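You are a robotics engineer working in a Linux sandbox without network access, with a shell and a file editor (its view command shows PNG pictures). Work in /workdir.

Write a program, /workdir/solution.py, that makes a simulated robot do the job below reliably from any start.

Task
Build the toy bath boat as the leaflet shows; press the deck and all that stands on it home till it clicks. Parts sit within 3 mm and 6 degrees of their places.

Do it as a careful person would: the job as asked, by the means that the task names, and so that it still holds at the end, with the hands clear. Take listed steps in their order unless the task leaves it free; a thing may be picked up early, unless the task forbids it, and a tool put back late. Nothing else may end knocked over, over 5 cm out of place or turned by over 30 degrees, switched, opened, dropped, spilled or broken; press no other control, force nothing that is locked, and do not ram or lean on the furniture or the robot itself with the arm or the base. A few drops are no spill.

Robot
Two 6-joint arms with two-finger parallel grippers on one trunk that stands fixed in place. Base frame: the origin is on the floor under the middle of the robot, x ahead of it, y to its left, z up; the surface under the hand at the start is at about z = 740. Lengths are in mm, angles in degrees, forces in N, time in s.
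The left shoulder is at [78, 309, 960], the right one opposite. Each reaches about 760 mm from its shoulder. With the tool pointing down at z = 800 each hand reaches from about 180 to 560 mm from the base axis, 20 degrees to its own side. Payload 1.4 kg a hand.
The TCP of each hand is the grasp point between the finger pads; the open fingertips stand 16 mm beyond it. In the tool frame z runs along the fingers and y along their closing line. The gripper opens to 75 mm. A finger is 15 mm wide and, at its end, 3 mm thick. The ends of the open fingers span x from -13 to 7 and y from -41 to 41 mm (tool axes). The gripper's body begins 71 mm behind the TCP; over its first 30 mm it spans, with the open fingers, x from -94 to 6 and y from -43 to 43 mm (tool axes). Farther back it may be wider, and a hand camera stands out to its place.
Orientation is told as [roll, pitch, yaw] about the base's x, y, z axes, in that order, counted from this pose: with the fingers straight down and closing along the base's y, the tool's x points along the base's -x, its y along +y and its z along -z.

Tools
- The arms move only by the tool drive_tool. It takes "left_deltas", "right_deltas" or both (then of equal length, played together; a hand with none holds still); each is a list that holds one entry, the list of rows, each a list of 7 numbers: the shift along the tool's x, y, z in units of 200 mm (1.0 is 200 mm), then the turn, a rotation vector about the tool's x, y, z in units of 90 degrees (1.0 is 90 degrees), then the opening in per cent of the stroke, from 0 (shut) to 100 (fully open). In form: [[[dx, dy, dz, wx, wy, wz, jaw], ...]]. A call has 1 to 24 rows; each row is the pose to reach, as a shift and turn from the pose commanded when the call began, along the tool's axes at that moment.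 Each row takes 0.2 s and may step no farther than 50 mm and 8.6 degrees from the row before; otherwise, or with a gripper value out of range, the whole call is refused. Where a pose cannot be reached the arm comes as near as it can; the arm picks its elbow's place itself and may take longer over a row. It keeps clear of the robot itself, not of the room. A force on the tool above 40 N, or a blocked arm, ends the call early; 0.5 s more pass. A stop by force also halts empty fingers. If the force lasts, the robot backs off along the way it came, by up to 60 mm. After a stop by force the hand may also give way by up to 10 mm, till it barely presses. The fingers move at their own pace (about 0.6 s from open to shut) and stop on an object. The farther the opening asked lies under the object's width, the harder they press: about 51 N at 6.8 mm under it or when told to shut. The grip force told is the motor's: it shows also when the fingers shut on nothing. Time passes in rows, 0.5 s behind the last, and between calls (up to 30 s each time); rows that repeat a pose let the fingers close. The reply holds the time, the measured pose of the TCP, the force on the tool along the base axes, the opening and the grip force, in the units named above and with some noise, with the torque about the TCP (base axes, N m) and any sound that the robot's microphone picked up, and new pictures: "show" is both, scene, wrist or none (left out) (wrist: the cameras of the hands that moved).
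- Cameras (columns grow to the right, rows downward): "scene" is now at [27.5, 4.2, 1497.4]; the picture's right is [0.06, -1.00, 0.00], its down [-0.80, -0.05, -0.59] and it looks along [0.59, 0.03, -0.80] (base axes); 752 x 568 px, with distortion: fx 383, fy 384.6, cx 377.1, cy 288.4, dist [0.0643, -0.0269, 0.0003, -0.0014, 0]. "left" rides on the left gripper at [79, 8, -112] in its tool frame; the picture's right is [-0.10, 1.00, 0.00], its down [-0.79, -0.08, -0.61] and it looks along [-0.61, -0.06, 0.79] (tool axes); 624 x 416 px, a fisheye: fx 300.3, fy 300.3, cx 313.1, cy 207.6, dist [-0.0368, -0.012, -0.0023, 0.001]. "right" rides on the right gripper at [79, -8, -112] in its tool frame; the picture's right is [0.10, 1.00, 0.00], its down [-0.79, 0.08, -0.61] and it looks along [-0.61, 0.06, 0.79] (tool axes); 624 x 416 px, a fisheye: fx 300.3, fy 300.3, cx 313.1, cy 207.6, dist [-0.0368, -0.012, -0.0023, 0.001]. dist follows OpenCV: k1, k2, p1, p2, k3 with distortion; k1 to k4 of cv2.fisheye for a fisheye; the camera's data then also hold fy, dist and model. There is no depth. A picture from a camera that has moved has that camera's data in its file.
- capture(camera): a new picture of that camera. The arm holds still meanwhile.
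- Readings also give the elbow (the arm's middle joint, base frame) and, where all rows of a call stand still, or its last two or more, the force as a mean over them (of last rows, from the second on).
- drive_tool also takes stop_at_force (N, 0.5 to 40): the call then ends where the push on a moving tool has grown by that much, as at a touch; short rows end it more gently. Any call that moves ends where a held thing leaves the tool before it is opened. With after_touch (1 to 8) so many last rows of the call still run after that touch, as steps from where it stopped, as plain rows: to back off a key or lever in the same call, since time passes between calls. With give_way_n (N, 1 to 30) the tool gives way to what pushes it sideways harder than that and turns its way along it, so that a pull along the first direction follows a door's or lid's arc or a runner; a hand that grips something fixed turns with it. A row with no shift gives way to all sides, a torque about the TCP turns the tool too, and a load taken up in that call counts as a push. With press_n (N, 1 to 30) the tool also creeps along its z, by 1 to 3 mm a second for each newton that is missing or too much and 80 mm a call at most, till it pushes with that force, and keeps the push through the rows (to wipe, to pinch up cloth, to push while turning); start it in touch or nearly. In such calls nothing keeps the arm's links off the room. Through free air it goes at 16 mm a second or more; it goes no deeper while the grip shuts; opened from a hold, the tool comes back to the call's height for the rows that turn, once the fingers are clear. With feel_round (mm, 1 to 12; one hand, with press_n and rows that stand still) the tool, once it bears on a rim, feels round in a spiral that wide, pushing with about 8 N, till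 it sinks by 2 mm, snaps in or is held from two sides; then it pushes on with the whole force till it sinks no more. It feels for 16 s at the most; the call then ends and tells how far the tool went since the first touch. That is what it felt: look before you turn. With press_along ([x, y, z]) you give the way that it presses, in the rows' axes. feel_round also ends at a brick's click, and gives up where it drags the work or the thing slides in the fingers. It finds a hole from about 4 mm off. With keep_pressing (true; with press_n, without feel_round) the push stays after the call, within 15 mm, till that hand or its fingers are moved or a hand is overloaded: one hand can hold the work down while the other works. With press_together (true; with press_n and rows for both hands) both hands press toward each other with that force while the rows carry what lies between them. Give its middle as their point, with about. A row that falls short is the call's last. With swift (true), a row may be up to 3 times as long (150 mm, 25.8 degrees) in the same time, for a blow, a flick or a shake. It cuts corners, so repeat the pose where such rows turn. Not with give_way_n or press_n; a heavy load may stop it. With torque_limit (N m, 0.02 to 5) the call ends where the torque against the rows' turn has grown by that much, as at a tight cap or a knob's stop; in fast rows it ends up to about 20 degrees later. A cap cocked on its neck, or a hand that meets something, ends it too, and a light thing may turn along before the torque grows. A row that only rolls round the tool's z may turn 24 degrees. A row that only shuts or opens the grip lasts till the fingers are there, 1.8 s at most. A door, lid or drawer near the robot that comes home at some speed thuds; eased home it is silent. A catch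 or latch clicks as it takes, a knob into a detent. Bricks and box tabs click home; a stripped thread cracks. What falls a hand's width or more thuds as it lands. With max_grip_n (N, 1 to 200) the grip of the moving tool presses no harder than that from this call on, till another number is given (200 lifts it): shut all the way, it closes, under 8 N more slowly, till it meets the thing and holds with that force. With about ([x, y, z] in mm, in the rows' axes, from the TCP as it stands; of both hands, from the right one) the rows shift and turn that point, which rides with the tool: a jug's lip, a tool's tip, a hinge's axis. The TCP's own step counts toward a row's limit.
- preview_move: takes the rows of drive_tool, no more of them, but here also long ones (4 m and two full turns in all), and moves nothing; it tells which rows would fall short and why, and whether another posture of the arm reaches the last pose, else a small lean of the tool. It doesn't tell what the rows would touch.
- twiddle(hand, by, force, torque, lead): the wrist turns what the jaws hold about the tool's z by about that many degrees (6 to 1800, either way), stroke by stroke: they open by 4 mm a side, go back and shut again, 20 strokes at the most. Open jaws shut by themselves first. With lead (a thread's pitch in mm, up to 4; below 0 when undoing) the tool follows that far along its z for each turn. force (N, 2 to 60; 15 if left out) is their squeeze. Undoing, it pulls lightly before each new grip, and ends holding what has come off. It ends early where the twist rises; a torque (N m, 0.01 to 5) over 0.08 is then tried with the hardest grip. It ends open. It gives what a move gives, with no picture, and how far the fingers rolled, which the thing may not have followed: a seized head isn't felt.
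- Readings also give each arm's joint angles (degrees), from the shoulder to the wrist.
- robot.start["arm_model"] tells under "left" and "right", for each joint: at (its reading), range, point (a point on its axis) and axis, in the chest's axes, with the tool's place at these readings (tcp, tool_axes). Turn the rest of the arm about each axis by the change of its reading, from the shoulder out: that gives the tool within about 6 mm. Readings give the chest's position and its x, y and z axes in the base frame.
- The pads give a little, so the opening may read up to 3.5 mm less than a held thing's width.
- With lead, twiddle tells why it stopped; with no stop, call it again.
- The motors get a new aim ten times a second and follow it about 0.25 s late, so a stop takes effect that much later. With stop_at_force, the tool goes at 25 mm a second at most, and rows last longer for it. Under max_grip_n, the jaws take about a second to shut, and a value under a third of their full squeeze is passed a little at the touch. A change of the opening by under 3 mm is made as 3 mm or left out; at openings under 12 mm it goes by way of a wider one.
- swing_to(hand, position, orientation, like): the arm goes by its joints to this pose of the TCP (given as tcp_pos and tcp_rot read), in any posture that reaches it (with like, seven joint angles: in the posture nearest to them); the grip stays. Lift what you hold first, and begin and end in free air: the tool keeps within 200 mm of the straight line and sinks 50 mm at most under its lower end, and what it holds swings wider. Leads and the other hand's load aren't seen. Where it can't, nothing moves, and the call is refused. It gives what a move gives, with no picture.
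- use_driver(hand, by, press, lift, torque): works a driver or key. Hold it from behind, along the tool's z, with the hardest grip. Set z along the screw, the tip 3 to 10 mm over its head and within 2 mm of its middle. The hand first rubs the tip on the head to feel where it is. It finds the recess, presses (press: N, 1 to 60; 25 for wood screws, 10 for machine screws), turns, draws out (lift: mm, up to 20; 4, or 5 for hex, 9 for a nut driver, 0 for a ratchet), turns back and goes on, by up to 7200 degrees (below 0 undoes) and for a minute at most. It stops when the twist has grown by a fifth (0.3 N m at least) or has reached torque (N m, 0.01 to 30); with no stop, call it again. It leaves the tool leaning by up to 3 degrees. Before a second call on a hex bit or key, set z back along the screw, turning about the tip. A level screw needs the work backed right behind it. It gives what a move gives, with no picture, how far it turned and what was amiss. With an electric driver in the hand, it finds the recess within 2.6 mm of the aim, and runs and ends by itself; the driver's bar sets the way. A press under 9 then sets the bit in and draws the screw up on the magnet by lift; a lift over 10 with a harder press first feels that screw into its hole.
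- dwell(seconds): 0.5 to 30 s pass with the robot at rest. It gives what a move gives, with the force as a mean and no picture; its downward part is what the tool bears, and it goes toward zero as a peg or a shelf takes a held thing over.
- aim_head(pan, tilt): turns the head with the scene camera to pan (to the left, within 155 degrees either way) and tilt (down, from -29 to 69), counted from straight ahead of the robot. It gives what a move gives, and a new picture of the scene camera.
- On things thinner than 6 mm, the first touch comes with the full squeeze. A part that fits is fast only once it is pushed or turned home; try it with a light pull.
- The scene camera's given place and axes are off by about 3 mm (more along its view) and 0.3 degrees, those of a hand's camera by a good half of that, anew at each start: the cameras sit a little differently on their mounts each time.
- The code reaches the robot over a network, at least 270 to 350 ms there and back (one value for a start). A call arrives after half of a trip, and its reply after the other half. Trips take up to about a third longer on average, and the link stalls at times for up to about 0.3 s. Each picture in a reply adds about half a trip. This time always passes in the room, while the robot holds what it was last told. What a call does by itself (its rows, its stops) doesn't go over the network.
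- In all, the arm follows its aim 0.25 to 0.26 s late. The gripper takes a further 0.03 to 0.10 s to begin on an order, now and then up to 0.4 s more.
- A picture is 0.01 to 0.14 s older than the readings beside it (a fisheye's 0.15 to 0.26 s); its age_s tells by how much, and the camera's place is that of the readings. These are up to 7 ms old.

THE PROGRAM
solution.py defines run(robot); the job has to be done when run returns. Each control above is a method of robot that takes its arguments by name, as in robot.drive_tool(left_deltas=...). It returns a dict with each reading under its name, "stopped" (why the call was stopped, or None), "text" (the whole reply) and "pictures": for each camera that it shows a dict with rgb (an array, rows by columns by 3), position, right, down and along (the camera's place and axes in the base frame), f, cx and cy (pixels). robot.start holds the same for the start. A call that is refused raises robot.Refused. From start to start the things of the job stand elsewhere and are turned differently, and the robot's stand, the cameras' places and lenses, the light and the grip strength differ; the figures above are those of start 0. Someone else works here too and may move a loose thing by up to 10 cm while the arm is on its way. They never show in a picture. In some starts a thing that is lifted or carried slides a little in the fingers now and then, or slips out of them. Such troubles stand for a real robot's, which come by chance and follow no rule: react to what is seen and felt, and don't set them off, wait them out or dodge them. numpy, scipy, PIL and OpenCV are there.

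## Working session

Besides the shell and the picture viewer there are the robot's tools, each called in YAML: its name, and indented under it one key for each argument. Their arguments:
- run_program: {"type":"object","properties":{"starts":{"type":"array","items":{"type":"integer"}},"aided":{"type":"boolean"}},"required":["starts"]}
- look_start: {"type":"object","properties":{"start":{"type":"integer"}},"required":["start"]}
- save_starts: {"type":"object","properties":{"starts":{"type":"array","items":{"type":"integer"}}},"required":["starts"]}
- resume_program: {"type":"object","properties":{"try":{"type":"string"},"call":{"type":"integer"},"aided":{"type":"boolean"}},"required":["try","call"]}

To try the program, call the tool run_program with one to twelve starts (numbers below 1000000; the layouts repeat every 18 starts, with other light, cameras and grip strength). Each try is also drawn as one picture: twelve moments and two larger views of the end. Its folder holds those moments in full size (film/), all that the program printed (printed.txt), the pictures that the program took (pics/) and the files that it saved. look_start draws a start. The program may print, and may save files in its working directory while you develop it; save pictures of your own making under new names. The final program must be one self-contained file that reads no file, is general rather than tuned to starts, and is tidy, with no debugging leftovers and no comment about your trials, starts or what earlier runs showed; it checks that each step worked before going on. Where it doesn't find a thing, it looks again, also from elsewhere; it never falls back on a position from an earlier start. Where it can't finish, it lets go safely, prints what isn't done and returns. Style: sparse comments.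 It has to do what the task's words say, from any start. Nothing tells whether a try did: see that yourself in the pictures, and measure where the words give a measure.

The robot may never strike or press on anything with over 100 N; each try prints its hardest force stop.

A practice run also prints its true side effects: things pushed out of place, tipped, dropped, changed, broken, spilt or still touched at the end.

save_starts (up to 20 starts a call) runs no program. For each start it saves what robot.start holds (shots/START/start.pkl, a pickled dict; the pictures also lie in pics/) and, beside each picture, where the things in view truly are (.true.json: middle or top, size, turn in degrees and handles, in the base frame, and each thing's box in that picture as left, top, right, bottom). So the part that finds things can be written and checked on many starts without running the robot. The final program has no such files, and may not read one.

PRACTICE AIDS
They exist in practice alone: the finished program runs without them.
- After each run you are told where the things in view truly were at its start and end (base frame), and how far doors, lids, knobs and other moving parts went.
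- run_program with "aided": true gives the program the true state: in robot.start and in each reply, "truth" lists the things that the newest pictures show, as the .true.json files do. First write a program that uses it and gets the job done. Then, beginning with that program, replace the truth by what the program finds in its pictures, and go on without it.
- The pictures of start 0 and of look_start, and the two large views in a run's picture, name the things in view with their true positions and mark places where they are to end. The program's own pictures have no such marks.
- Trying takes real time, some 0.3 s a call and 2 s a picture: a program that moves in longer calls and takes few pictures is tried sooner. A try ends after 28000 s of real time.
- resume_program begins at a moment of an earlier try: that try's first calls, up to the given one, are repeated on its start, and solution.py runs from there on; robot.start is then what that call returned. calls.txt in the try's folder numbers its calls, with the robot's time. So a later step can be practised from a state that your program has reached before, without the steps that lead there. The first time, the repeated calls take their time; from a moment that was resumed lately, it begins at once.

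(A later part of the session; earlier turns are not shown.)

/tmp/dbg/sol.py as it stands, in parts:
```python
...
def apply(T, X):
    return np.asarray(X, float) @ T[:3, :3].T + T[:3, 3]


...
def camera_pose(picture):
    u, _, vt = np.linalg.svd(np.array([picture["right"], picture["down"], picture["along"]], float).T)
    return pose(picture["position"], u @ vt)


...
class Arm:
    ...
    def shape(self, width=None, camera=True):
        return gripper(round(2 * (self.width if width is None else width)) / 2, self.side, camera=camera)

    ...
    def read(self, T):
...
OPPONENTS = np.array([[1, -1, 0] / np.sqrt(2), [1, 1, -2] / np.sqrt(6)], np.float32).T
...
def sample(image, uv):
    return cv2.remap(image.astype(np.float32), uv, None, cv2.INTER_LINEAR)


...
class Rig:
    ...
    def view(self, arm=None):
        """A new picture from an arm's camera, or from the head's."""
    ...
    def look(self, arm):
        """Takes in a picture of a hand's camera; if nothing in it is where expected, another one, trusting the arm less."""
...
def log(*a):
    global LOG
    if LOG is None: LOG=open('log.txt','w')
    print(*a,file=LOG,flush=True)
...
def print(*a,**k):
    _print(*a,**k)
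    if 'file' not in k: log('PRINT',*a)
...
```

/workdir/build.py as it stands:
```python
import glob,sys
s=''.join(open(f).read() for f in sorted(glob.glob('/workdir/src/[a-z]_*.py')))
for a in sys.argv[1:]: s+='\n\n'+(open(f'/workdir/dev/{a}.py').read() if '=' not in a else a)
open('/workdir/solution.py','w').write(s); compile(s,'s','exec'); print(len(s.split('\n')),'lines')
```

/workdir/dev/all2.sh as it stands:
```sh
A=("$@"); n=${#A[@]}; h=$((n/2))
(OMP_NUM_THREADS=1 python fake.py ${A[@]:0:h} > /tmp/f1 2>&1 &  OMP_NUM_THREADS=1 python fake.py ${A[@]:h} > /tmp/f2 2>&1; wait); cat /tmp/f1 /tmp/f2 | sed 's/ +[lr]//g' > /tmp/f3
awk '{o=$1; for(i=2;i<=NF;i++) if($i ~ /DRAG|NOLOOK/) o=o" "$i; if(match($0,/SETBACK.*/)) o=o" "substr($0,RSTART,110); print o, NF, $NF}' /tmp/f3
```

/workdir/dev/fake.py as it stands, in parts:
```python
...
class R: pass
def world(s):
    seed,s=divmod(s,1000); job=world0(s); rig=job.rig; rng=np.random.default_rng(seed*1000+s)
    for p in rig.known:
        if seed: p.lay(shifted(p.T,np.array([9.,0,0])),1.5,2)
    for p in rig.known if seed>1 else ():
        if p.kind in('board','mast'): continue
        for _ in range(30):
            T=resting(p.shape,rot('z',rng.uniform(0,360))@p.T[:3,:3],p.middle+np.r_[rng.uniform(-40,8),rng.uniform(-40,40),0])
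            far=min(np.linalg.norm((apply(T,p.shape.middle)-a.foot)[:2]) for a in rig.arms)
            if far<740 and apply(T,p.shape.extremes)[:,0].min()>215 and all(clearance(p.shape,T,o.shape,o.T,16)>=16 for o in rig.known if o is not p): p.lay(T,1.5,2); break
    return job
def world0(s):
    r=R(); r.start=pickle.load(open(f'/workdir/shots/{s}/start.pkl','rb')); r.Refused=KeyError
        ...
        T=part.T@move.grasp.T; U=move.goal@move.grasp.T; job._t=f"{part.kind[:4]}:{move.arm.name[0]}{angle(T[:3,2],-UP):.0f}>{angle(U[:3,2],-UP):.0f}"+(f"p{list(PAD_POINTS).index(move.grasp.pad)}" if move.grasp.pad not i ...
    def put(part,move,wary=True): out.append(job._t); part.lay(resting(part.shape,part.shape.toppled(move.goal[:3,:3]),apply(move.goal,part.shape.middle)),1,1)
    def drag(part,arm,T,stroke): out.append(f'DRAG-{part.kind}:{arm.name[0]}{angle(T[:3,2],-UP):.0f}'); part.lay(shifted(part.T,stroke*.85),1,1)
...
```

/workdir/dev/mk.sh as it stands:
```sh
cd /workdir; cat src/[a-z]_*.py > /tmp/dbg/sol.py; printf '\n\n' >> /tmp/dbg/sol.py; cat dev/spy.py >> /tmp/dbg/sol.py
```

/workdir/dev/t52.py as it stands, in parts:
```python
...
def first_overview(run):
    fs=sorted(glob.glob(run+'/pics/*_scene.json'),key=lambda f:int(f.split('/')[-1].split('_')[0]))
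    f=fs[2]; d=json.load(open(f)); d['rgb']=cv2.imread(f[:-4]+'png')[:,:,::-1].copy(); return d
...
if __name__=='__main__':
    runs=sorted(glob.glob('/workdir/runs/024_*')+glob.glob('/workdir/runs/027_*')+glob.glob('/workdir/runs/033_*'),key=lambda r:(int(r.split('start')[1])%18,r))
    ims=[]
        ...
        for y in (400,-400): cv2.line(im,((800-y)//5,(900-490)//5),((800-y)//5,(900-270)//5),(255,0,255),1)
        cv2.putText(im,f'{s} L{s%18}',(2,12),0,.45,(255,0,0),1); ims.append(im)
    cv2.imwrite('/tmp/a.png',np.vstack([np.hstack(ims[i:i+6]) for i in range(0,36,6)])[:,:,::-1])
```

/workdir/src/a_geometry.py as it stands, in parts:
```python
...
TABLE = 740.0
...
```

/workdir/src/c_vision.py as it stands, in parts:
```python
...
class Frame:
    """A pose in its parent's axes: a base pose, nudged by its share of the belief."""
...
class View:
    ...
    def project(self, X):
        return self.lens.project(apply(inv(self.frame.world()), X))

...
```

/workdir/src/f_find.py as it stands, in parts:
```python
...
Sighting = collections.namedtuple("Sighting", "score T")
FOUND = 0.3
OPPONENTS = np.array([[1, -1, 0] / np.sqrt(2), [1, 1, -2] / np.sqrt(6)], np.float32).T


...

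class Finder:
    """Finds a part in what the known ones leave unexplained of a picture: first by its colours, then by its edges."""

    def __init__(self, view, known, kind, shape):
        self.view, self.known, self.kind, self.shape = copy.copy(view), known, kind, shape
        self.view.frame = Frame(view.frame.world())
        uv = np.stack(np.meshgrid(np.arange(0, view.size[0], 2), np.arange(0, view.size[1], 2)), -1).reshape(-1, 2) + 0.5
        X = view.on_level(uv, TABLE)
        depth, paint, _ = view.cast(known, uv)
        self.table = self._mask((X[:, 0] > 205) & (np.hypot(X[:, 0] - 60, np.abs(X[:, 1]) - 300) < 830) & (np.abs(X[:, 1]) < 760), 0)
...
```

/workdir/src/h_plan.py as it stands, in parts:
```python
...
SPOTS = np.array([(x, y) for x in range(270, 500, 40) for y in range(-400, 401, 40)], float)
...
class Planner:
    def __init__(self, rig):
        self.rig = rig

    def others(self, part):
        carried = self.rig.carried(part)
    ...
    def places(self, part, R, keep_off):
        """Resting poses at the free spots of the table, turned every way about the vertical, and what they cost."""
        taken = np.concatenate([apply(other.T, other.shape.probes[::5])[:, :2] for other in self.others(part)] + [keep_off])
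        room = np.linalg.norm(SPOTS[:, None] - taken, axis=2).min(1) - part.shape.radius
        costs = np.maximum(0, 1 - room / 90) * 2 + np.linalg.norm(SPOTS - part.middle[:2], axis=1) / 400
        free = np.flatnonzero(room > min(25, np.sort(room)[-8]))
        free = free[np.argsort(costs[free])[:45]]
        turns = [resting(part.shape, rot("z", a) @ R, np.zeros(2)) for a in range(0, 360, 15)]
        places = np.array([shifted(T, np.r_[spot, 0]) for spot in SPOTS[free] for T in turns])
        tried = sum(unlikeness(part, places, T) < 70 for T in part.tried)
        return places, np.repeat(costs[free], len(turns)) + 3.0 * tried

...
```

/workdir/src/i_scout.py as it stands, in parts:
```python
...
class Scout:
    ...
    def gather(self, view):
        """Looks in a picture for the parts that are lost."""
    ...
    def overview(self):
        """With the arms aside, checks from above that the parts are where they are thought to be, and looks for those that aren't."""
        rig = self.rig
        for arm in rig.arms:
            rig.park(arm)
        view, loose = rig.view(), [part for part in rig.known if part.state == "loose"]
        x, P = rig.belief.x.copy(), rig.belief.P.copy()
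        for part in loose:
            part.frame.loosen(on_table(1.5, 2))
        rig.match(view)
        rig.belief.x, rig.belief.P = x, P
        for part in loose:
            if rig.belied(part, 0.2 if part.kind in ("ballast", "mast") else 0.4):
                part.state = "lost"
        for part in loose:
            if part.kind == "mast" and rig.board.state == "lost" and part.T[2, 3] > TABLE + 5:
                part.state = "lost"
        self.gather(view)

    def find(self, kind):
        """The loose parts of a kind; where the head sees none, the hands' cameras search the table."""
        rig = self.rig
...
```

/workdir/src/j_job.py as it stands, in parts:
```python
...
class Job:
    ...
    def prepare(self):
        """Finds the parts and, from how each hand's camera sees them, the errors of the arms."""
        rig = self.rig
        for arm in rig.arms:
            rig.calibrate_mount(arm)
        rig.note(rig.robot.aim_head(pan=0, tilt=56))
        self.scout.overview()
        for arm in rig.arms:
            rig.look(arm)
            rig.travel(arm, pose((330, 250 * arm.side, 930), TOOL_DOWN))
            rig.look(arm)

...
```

```bash
cd /workdir; sed -n 140,200p src/c_vision.py; cat > dev/t53.py <<'E'
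from t52 import *
runs=sorted(glob.glob('/workdir/runs/024_*')+glob.glob('/workdir/runs/027_*')+glob.glob('/workdir/runs/033_*'),key=lambda r:(int(r.split('start')[1])%18,r))
rows=[]
for r in runs:
    d=first_overview(r); view=View(d,Frame(camera_pose(d)),[]); s=int(r.split('start')[1])
    xs,ys=np.arange(300,640,8),np.arange(700,-701,-5)
    X=np.stack([*np.meshgrid(xs,ys,indexing='ij'),np.full((len(xs),len(ys)),740.)],-1)
    uv=view.project(X.reshape(-1,3)).reshape(len(xs),len(ys),2).astype(np.float32)
    im=np.log(sample(view.image,uv)+.02)
    g=np.median(im[:,3:]-im[:,:-3],0)
    chroma=np.linalg.norm(g@OPPONENTS,axis=1); light=np.abs(g.mean(1))
    img=np.full((50,len(g)*3,3),255,np.uint8)
    for k in range(len(g)):
        cv2.line(img,(3*k,49),(3*k,int(49-min(49,light[k]*150))),(160,160,160),2)
    cv2.polylines(img,[np.c_[3*np.arange(len(g)),49-np.minimum(49,chroma*400)].astype(np.int32)],False,(0,0,255))
    cv2.putText(img,f'{s} L{s%18}',(380,14),0,.45,(255,0,0),1); img[-1]=0
    rows.append(img)
cv2.imwrite('/tmp/a.png',np.hstack([np.vstack(rows[:18]),np.vstack(rows[18:])]))
E
sh dev/mk.sh; cd dev; python t53.py
```

```text
class View:
    def __init__(self, picture, frame, blockers=()):
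        self.lens, self.frame, self.blockers = Lens(picture), frame, list(blockers)
        rgb = picture["rgb"].astype(np.float32)
        self.size = np.array(rgb.shape[1::-1])
        self.image = cv2.GaussianBlur(rgb / self._table_colour(rgb), (0, 0), 0.6)
        self._slopes = {}

    def _table_colour(self, rgb):
        uv = np.stack(np.meshgrid(np.arange(4, self.size[0], 8), np.arange(4, self.size[1], 8)), -1).reshape(-1, 2)
        X = self.on_level(uv, TABLE)
        good = (np.abs(X[:, 0] - 480) < 280) & (np.abs(X[:, 1]) < 520) & self.shows(uv)
        good &= np.isinf(self.cast(self.blockers, uv)[0])
        pixels = rgb[uv[:, 1], uv[:, 0]][good if good.sum() > 60 else slice(None)]
        grey = pixels[np.ptp(pixels, axis=1) < 0.22 * pixels.max(1)]
        return np.median(grey if len(grey) > 30 else pixels, axis=0) + np.float32(1e-3)

    def project(self, X):
        return self.lens.project(apply(inv(self.frame.world()), X))

    def shows(self, uv, margin=3):
        inside = (uv > margin).all(-1) & (uv < self.size - 1 - margin).all(-1)
        return inside & (np.linalg.norm(uv - self.lens.c, axis=-1) < 300 - margin if self.lens.fisheye else True)

    def on_level(self, uv, z):
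        T = self.frame.world()
        rays = self.lens.rays(uv) @ T[:3, :3].T
        return T[:3, 3] + rays * ((z - T[2, 3]) / np.minimum(rays[..., 2], -1e-3))[..., None]

    def cast(self, bodies, uv):
        rays, eye = self.lens.rays(uv), self.frame.world()
        depth, paint, normal = np.full(len(uv), np.inf), np.zeros(len(uv), int), np.tile(UP, (len(uv), 1))
        for body in bodies:
            world = body.frame.world()
            T = inv(world) @ eye
            d, p, n = body.shape.cast(T[:3, 3], rays @ T[:3, :3].T)
            nearer = d < depth
            depth[nearer], paint[nearer], normal[nearer] = d[nearer], p[nearer], n[nearer] @ world[:3, :3].T
        return depth, paint, normal

    def slopes(self, blur):
        if blur not in self._slopes:
            image = cv2.GaussianBlur(self.image, (0, 0), blur)
            gain = 2.5 * np.hypot(blur, 1.0) / 8
            self._slopes[blur] = np.concatenate([cv2.Sobel(image, -1, 1, 0), cv2.Sobel(image, -1, 0, 1)], -1) * gain
        return self._slopes[blur]


class Outline:
    """The edges of a body that a view should show, and where the picture has them."""

    def __init__(self, view, body, others=(), spacing=3.0):
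        self.view, self.body = view, body
        shape, lens = body.shape, view.lens
        T = inv(view.frame.world()) @ body.frame.world()
        sight = unit(shape.points - inv(T)[:3, 3])
        facing = (shape.faces * sight[:, None]).sum(2) < 0
        index = np.flatnonzero((facing[:, 0] != facing[:, 1]) | (facing.all(1) & shape.sharp))
        X = apply(T, shape.points[index])
        uv = lens.project(X)
        tangent = lens.project(X + 0.1 * shape.tangents[index] @ T[:3, :3].T) - uv
```

View /tmp/a.png

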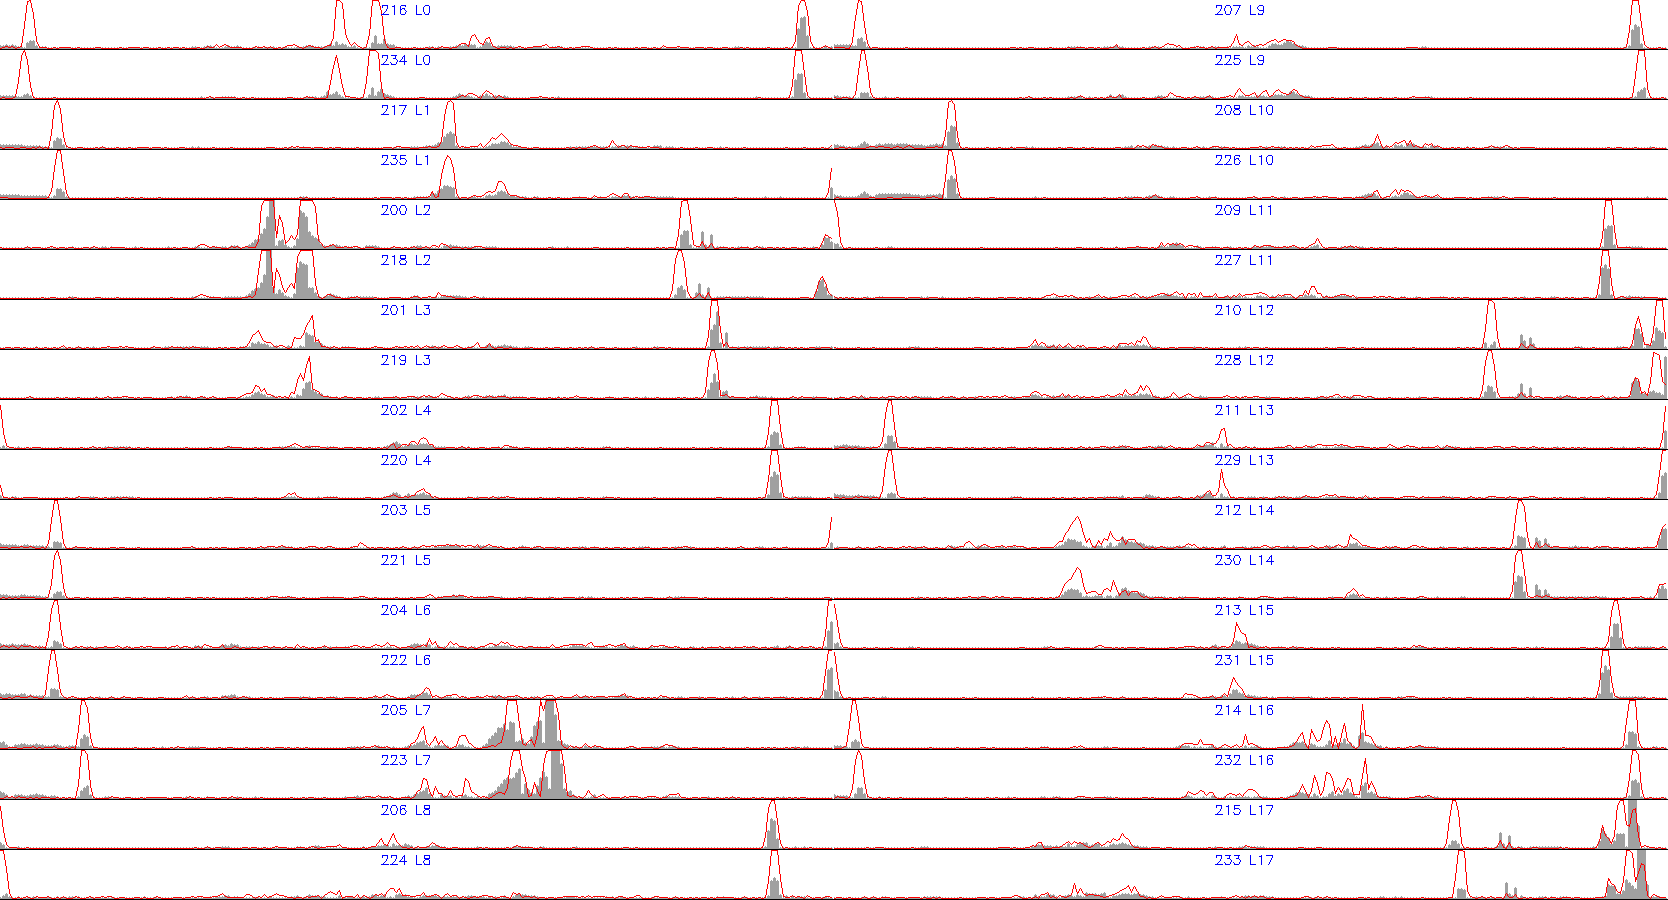

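```bash
cd /workdir; cat > dev/t53.py <<'E'
from t52 import *
runs=sorted(glob.glob('/workdir/runs/024_*')+glob.glob('/workdir/runs/027_*')+glob.glob('/workdir/runs/033_*'),key=lambda r:(int(r.split('start')[1])%18,r))
rows=[]
for r in runs:
    d=first_overview(r); view=View(d,Frame(camera_pose(d)),[]); s=int(r.split('start')[1])
    xs,ys=np.arange(280,760,8),np.arange(700,-701,-5)
    X=np.stack([*np.meshgrid(xs,ys,indexing='ij'),np.full((len(xs),len(ys)),740.)],-1)
    uv=view.project(X.reshape(-1,3)).reshape(len(xs),len(ys),2).astype(np.float32)
    im=np.log(sample(view.image,uv)+.02)
    g=im[:,4:]-im[:,:-4]
    step=np.percentile(np.linalg.norm(g,axis=2),20,axis=0)
    chroma=np.percentile(np.linalg.norm(g@OPPONENTS,axis=2),20,axis=0)
    img=np.full((50,len(step)*3,3),255,np.uint8)
    for k in range(len(step)):
        cv2.line(img,(3*k,49),(3*k,int(49-min(49,step[k]*200))),(160,160,160),2)
    cv2.polylines(img,[np.c_[3*np.arange(len(step)),49-np.minimum(49,chroma*200)].astype(np.int32)],False,(0,0,255))
    cv2.putText(img,f'{s} L{s%18}',(380,14),0,.45,(255,0,0),1); img[-1]=0
    rows.append(img)
    y=ys[2:-2]; inner=np.abs(y)<310
    pk=[(int(y[k]),round(float(step[k]),2),round(float(chroma[k]),2)) for k in range(1,len(y)-1) if step[k]>.08 and step[k]>=step[max(0,k-4):k+5].max()]
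    P(s,s%18,'inner',step[inner].max().round(3),chroma[inner].max().round(3),pk)
cv2.imwrite('/tmp/a.png',np.hstack([np.vstack(rows[:18]),np.vstack(rows[18:])]))
E
cd dev; python t53.py
```

```text
216 0 inner 0.061 0.01 [(645, 0.15, 0.14), (-640, 0.36, 0.18)]
234 0 inner 0.034 0.004 [(655, 0.14, 0.13), (-640, 0.29, 0.18)]
217 1 inner 0.035 0.007 [(600, 0.15, 0.13)]
235 1 inner 0.031 0.005 [(595, 0.14, 0.13)]
200 2 inner 0.141 0.024 [(240, 0.14, 0.02), (-450, 0.23, 0.18)]
218 2 inner 0.171 0.017 [(245, 0.17, 0.02), (-440, 0.2, 0.17), (-490, 0.09, 0.01)]
201 3 inner 0.033 0.007 [(-500, 0.4, 0.18)]
219 3 inner 0.037 0.008 [(-500, 0.31, 0.16)]
202 4 inner 0.059 0.006 [(-600, 0.23, 0.18)]
220 4 inner 0.052 0.006 [(-600, 0.34, 0.19)]
203 5 inner 0.038 0.007 [(600, 0.15, 0.14)]
221 5 inner 0.029 0.006 [(600, 0.14, 0.13)]
204 6 inner 0.055 0.013 [(600, 0.16, 0.14)]
222 6 inner 0.044 0.008 [(605, 0.16, 0.14)]
205 7 inner 0.079 0.009 [(550, 0.16, 0.14)]
223 7 inner 0.096 0.013 [(555, 0.16, 0.13), (-215, 0.1, 0.01)]
206 8 inner 0.034 0.004 [(-595, 0.31, 0.17)]
224 8 inner 0.042 0.011 [(-600, 0.25, 0.18)]
207 9 inner 0.07 0.006 [(650, 0.15, 0.13), (-645, 0.27, 0.18)]
225 9 inner 0.059 0.006 [(645, 0.16, 0.14), (-650, 0.18, 0.16)]
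208 10 inner 0.024 0.006 [(495, 0.24, 0.14)]
226 10 inner 0.024 0.006 [(495, 0.23, 0.14)]
209 11 inner 0.037 0.004 [(-595, 0.3, 0.17)]
227 11 inner 0.055 0.01 [(-595, 0.39, 0.17)]
210 12 inner 0.031 0.005 [(-405, 0.17, 0.15), (-680, 0.18, 0.02)]
228 12 inner 0.04 0.01 [(-400, 0.2, 0.16), (-450, 0.09, 0.01), (-675, 0.15, 0.03)]
211 13 inner 0.04 0.007 [(600, 0.13, 0.12)]
229 13 inner 0.033 0.006 [(600, 0.15, 0.14)]
212 14 inner 0.055 0.012 [(-450, 0.2, 0.17)]
230 14 inner 0.046 0.007 [(-450, 0.27, 0.16)]
213 15 inner 0.034 0.007 [(-615, 0.27, 0.14)]
231 15 inner 0.041 0.005 [(-595, 0.35, 0.16)]
214 16 inner 0.029 0.005 [(660, 0.14, 0.13), (-635, 0.21, 0.17)]
232 16 inner 0.031 0.006 [(650, 0.14, 0.13), (-640, 0.21, 0.16)]
215 17 inner 0.021 0.005 [(-340, 0.18, 0.16), (-640, 0.8, 0.07)]
233 17 inner 0.029 0.008 [(-350, 0.18, 0.16), (-655, 0.78, 0.05)]
```

```bash
cd /workdir; python - <<'E'
import re
def sub(f,a,b):
    s=open(f).read(); assert s.count(a)==1,(f,a,s.count(a)); open(f,'w').write(s.replace(a,b))
sub('src/f_find.py','''class Finder:
''','''def table_side(view, side):
    """How far the table reaches to one side: up to the first step in colour that runs all along it."""
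    ys = np.arange(NARROWEST, 700.0, 5.0)
    X = np.stack(np.broadcast_arrays(np.arange(280.0, 760.0, 8.0)[:, None], side * ys, TABLE), -1)
    colours = np.log(sample(view.image, view.project(X).astype(np.float32)) + 0.02)
    steps = np.percentile(np.linalg.norm(colours[:, 4:] - colours[:, :-4], axis=2), 20, axis=0)
    return ys[2:-2][steps > 0.08].min(initial=ys[-1])


class Finder:
''')
sub('src/f_find.py','FOUND = 0.3\n','FOUND = 0.3\nNARROWEST = 290.0\n')
sub('src/h_plan.py','''        self.rig = rig

    def others''','''        self.rig, self.sides = rig, (NARROWEST, NARROWEST)

    def others''')
sub('src/h_plan.py','''        room = np.linalg.norm(SPOTS[:, None] - taken, axis=2).min(1) - part.shape.radius
''','''        inland = np.minimum(self.sides[0] - SPOTS[:, 1], self.sides[1] + SPOTS[:, 1]) - 20
        room = np.minimum(np.linalg.norm(SPOTS[:, None] - taken, axis=2).min(1), inland) - part.shape.radius
''')
sub('src/i_scout.py','''        self.gather(view)

    def find''','''        self.gather(view)
        return view

    def find''')
sub('src/j_job.py','''        self.scout.overview()
        for arm in rig.arms:
            rig.look(arm)''','''        view = self.scout.overview()
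        self.planner.sides = table_side(view, 1), table_side(view, -1)
        for arm in rig.arms:
            rig.look(arm)''')
sub('src/j_job.py','"""Finds the parts and, from how','"""Finds the table\'s sides, the parts and, from how')
sub('dev/fake.py','''    return job
if __name__''','''    job.planner.sides=SIDES[s%18]
    return job
SIDES={0:(640,630),1:(590,690),2:(695,432),3:(695,490),4:(690,590),5:(592,690),6:(592,690),7:(542,695),8:(690,587),9:(640,635),10:(487,695),11:(690,587),12:(695,392),13:(592,690),14:(695,440),15:(690,587),16:(642,627),17:(695,332)}
if __name__''')
E
cat > dev/t54.py <<'E'
from t52 import *
runs=sorted(sum([glob.glob(f'/workdir/runs/{n}_*') for n in ('018','020','022','024','027','033')],[]),key=lambda r:(int(r.split('start')[1])%18,r))
out={}
for r in runs:
    try: d=first_overview(r)
    except Exception as e: P(r,e); continue
    view=View(d,Frame(camera_pose(d)),[]); s=int(r.split('start')[1])
    out.setdefault(s%18,[]).append((int(table_side(view,1)),int(table_side(view,-1))))
for k,v in out.items(): P(k,v)
E
sh dev/mk.sh; cd dev; python t54.py; grep -n "def project" -A14 ../src/a_geometry.py; grep -n "def apply" -A4 ../src/a_geometry.py
```

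```text
0 [(640, 645), (640, 640), (635, 635), (645, 630)]
1 [(590, 685), (595, 695), (595, 695), (590, 695), (585, 695)]
2 [(695, 440), (695, 440), (695, 430)]
3 [(695, 485), (695, 485), (695, 490), (695, 485)]
4 [(695, 590), (695, 585), (695, 585), (695, 590), (695, 590)]
5 [(595, 695), (585, 695), (590, 695), (590, 695)]
6 [(590, 685), (600, 695), (585, 685), (595, 685), (595, 680)]
7 [(540, 695), (530, 695), (545, 695), (545, 695)]
8 [(680, 600), (695, 595), (695, 585), (685, 590)]
9 [(645, 640), (630, 635), (640, 635), (635, 645)]
10 [(490, 695), (490, 695), (490, 695)]
11 [(685, 585), (685, 590), (695, 585)]
12 [(695, 385), (695, 380), (695, 395), (695, 390)]
13 [(570, 695), (590, 685), (595, 695), (595, 680)]
14 [(695, 445), (695, 445), (695, 440)]
15 [(680, 590), (695, 590), (675, 595), (695, 600), (695, 585)]
16 [(650, 625), (640, 640), (650, 630), (645, 635)]
17 [(695, 345), (695, 335), (695, 330), (695, 345)]
129:    def project(self, X):
130-        if self.fisheye:
131-            r = np.hypot(X[..., 0], X[..., 1]) + 1e-9
132-            t = np.arctan2(r, X[..., 2])
133-            xy = X[..., :2] * (t * self._stretch(np.minimum(t * t, 2.0)) / r)[..., None]
134-        else:
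135-            z = np.maximum(X[..., 2], 1.0)
136-            xy = self._distort(X[..., 0] / z, X[..., 1] / z)
137-        return xy * self.f + self.c
138-
139-    def rays(self, uv):
140-        xy = (np.asarray(uv, float) - self.c) / self.f
141-        if self.fisheye:
142-            r = np.hypot(xy[..., 0], xy[..., 1]) + 1e-9
143-            t = r
41:def apply(T, X):
42-    return np.asarray(X, float) @ T[:3, :3].T + T[:3, 3]
43-
44-
45-def unit(v):
```

```bash
cd /workdir; python build.py spy; cd dev; python - <<'E'
s=open('fake.py').read()
s=s.replace("def put(part,move,wary=True): out.append(job._t);","def put(part,move,wary=True): y=apply(move.goal,part.shape.middle)[1]; out.append(job._t+(f'EDGE{min(job.planner.sides[0]-y,job.planner.sides[1]+y):.0f}' if min(job.planner.sides[0]-y,job.planner.sides[1]+y)<130 else ''));")
open('fake.py','w').write(s)
E
time bash all2.sh $(seq 0 17); grep -E "^(17|12|2|14) " /tmp/f3; grep -o "^[0-9]* \|[a-z]*:[^ ]*EDGE[0-9]*" /tmp/f3 | tr '\n' ' '
```

```text
2225 lines
0 15 15s
1 18 40s
2 16 55s
3 DRAG-stack:l72 DRAG-stack:l66 17 55s
4 16 10s
5 16 8s
6 18 24s
7 15 6s
8 13 4s
9 16 23s
10 14 36s
11 14 12s
12 20 41s
13 15 29s
14 15 14s
15 DRAG-wheelhouse:r58 DRAG-roof:r66 DRAG-roof:r72 22 36s
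16 15 8s
17 17 8s
2 [] stac:r45>45(3.0) beac:r0>0(0.7) hull:l0>0(0.0) ring:l35>35p2(3.0) cabi:l0>0(0.3) stac:l8>0(7.0) stac:l0>0(3.3) stac:l45>45(2.9) whee:l55>55p2(7.7) whee:l35>55p3(2.4) roof:l35>35p2(2.5) mast:l35>35(1.3) penn:l53>33p5(11.6) 55s
12 [] hull:l0>0(1.0) hull:l0>0(0.0) axle:l55>55p5(10.0) deck:l25>25p2(4.0) ring:l30>30p2(2.6) ring:l35>35p2(3.0) cabi:l50>50p2h1(5.6) stac:l0>8(4.0) stac:l45>45(3.2) stac:l21>20(5.2) stac:l30>60(2.9) whee:r20>20(3.2) whee:r35>55p3(2.5) roof:l10>10(1.9) mast:l55>55(2.6) penn:r4>4(11.3) penn:r53>33p5(10.9) 41s
14 [] cabi:r0>0(1.2) beac:l0>0(1.2) hull:l0>0(0.0) ball:l45>45(2.3) axle:l30>30(2.3) boll:l35>35(1.2) stac:r12>10(4.6) stac:r50>40(3.6) stac:r52>40p2(7.1) whee:r55>35p2(3.1) penn:l41>41p2(14.0) penn:l53>33p5(10.9) 14s
17 [] stac:r17>15(4.6) whee:l55>35p2(3.6) hull:l0>0(1.3) hull:l5>5(0.1) ball:l10>10(1.1) boll:l35>35(1.3) ring:l35>35p2(2.9) cabi:r5>5(0.7) stac:r45>45(3.5) stac:r45>45(2.6) beac:r50>50p2(3.6) mast:l40>40(1.5) penn:l24>24p5(18.7) penn:l36>53p6(10.8) 8s
0  1  2  3  4  5  6  7  8  9  10  11  12  13  14  15  16  17  
real	3m36.684s
user	6m37.685s
sys	0m22.034s
```

```bash
cd /workdir; python build.py; cp solution.py dev/sol_034.py; python -c "import solution; print('ok')"; diff dev/sol_033.py solution.py
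```

```text
2119 lines
ok
995a996
> NARROWEST = 290.0
1033a1035,1043
> def table_side(view, side):
>     """How far the table reaches to one side: up to the first step in colour that runs all along it."""
>     ys = np.arange(NARROWEST, 700.0, 5.0)
>     X = np.stack(np.broadcast_arrays(np.arange(280.0, 760.0, 8.0)[:, None], side * ys, TABLE), -1)
>     colours = np.log(sample(view.image, view.project(X).astype(np.float32)) + 0.02)
>     steps = np.percentile(np.linalg.norm(colours[:, 4:] - colours[:, :-4], axis=2), 20, axis=0)
>     return ys[2:-2][steps > 0.08].min(initial=ys[-1])
> 
> 
1487c1497
<         self.rig = rig
---
>         self.rig, self.sides = rig, (NARROWEST, NARROWEST)
1557c1567,1568
<         room = np.linalg.norm(SPOTS[:, None] - taken, axis=2).min(1) - part.shape.radius
---
>         inland = np.minimum(self.sides[0] - SPOTS[:, 1], self.sides[1] + SPOTS[:, 1]) - 20
>         room = np.minimum(np.linalg.norm(SPOTS[:, None] - taken, axis=2).min(1), inland) - part.shape.radius
1737a1749
>         return view
1836c1848
<         """Finds the parts and, from how each hand's camera sees them, the errors of the arms."""
---
>         """Finds the table's sides, the parts and, from how each hand's camera sees them, the errors of the arms."""
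1841c1853,1854
<         self.scout.overview()
---
>         view = self.scout.overview()
>         self.planner.sides = table_side(view, 1), table_side(view, -1)
```

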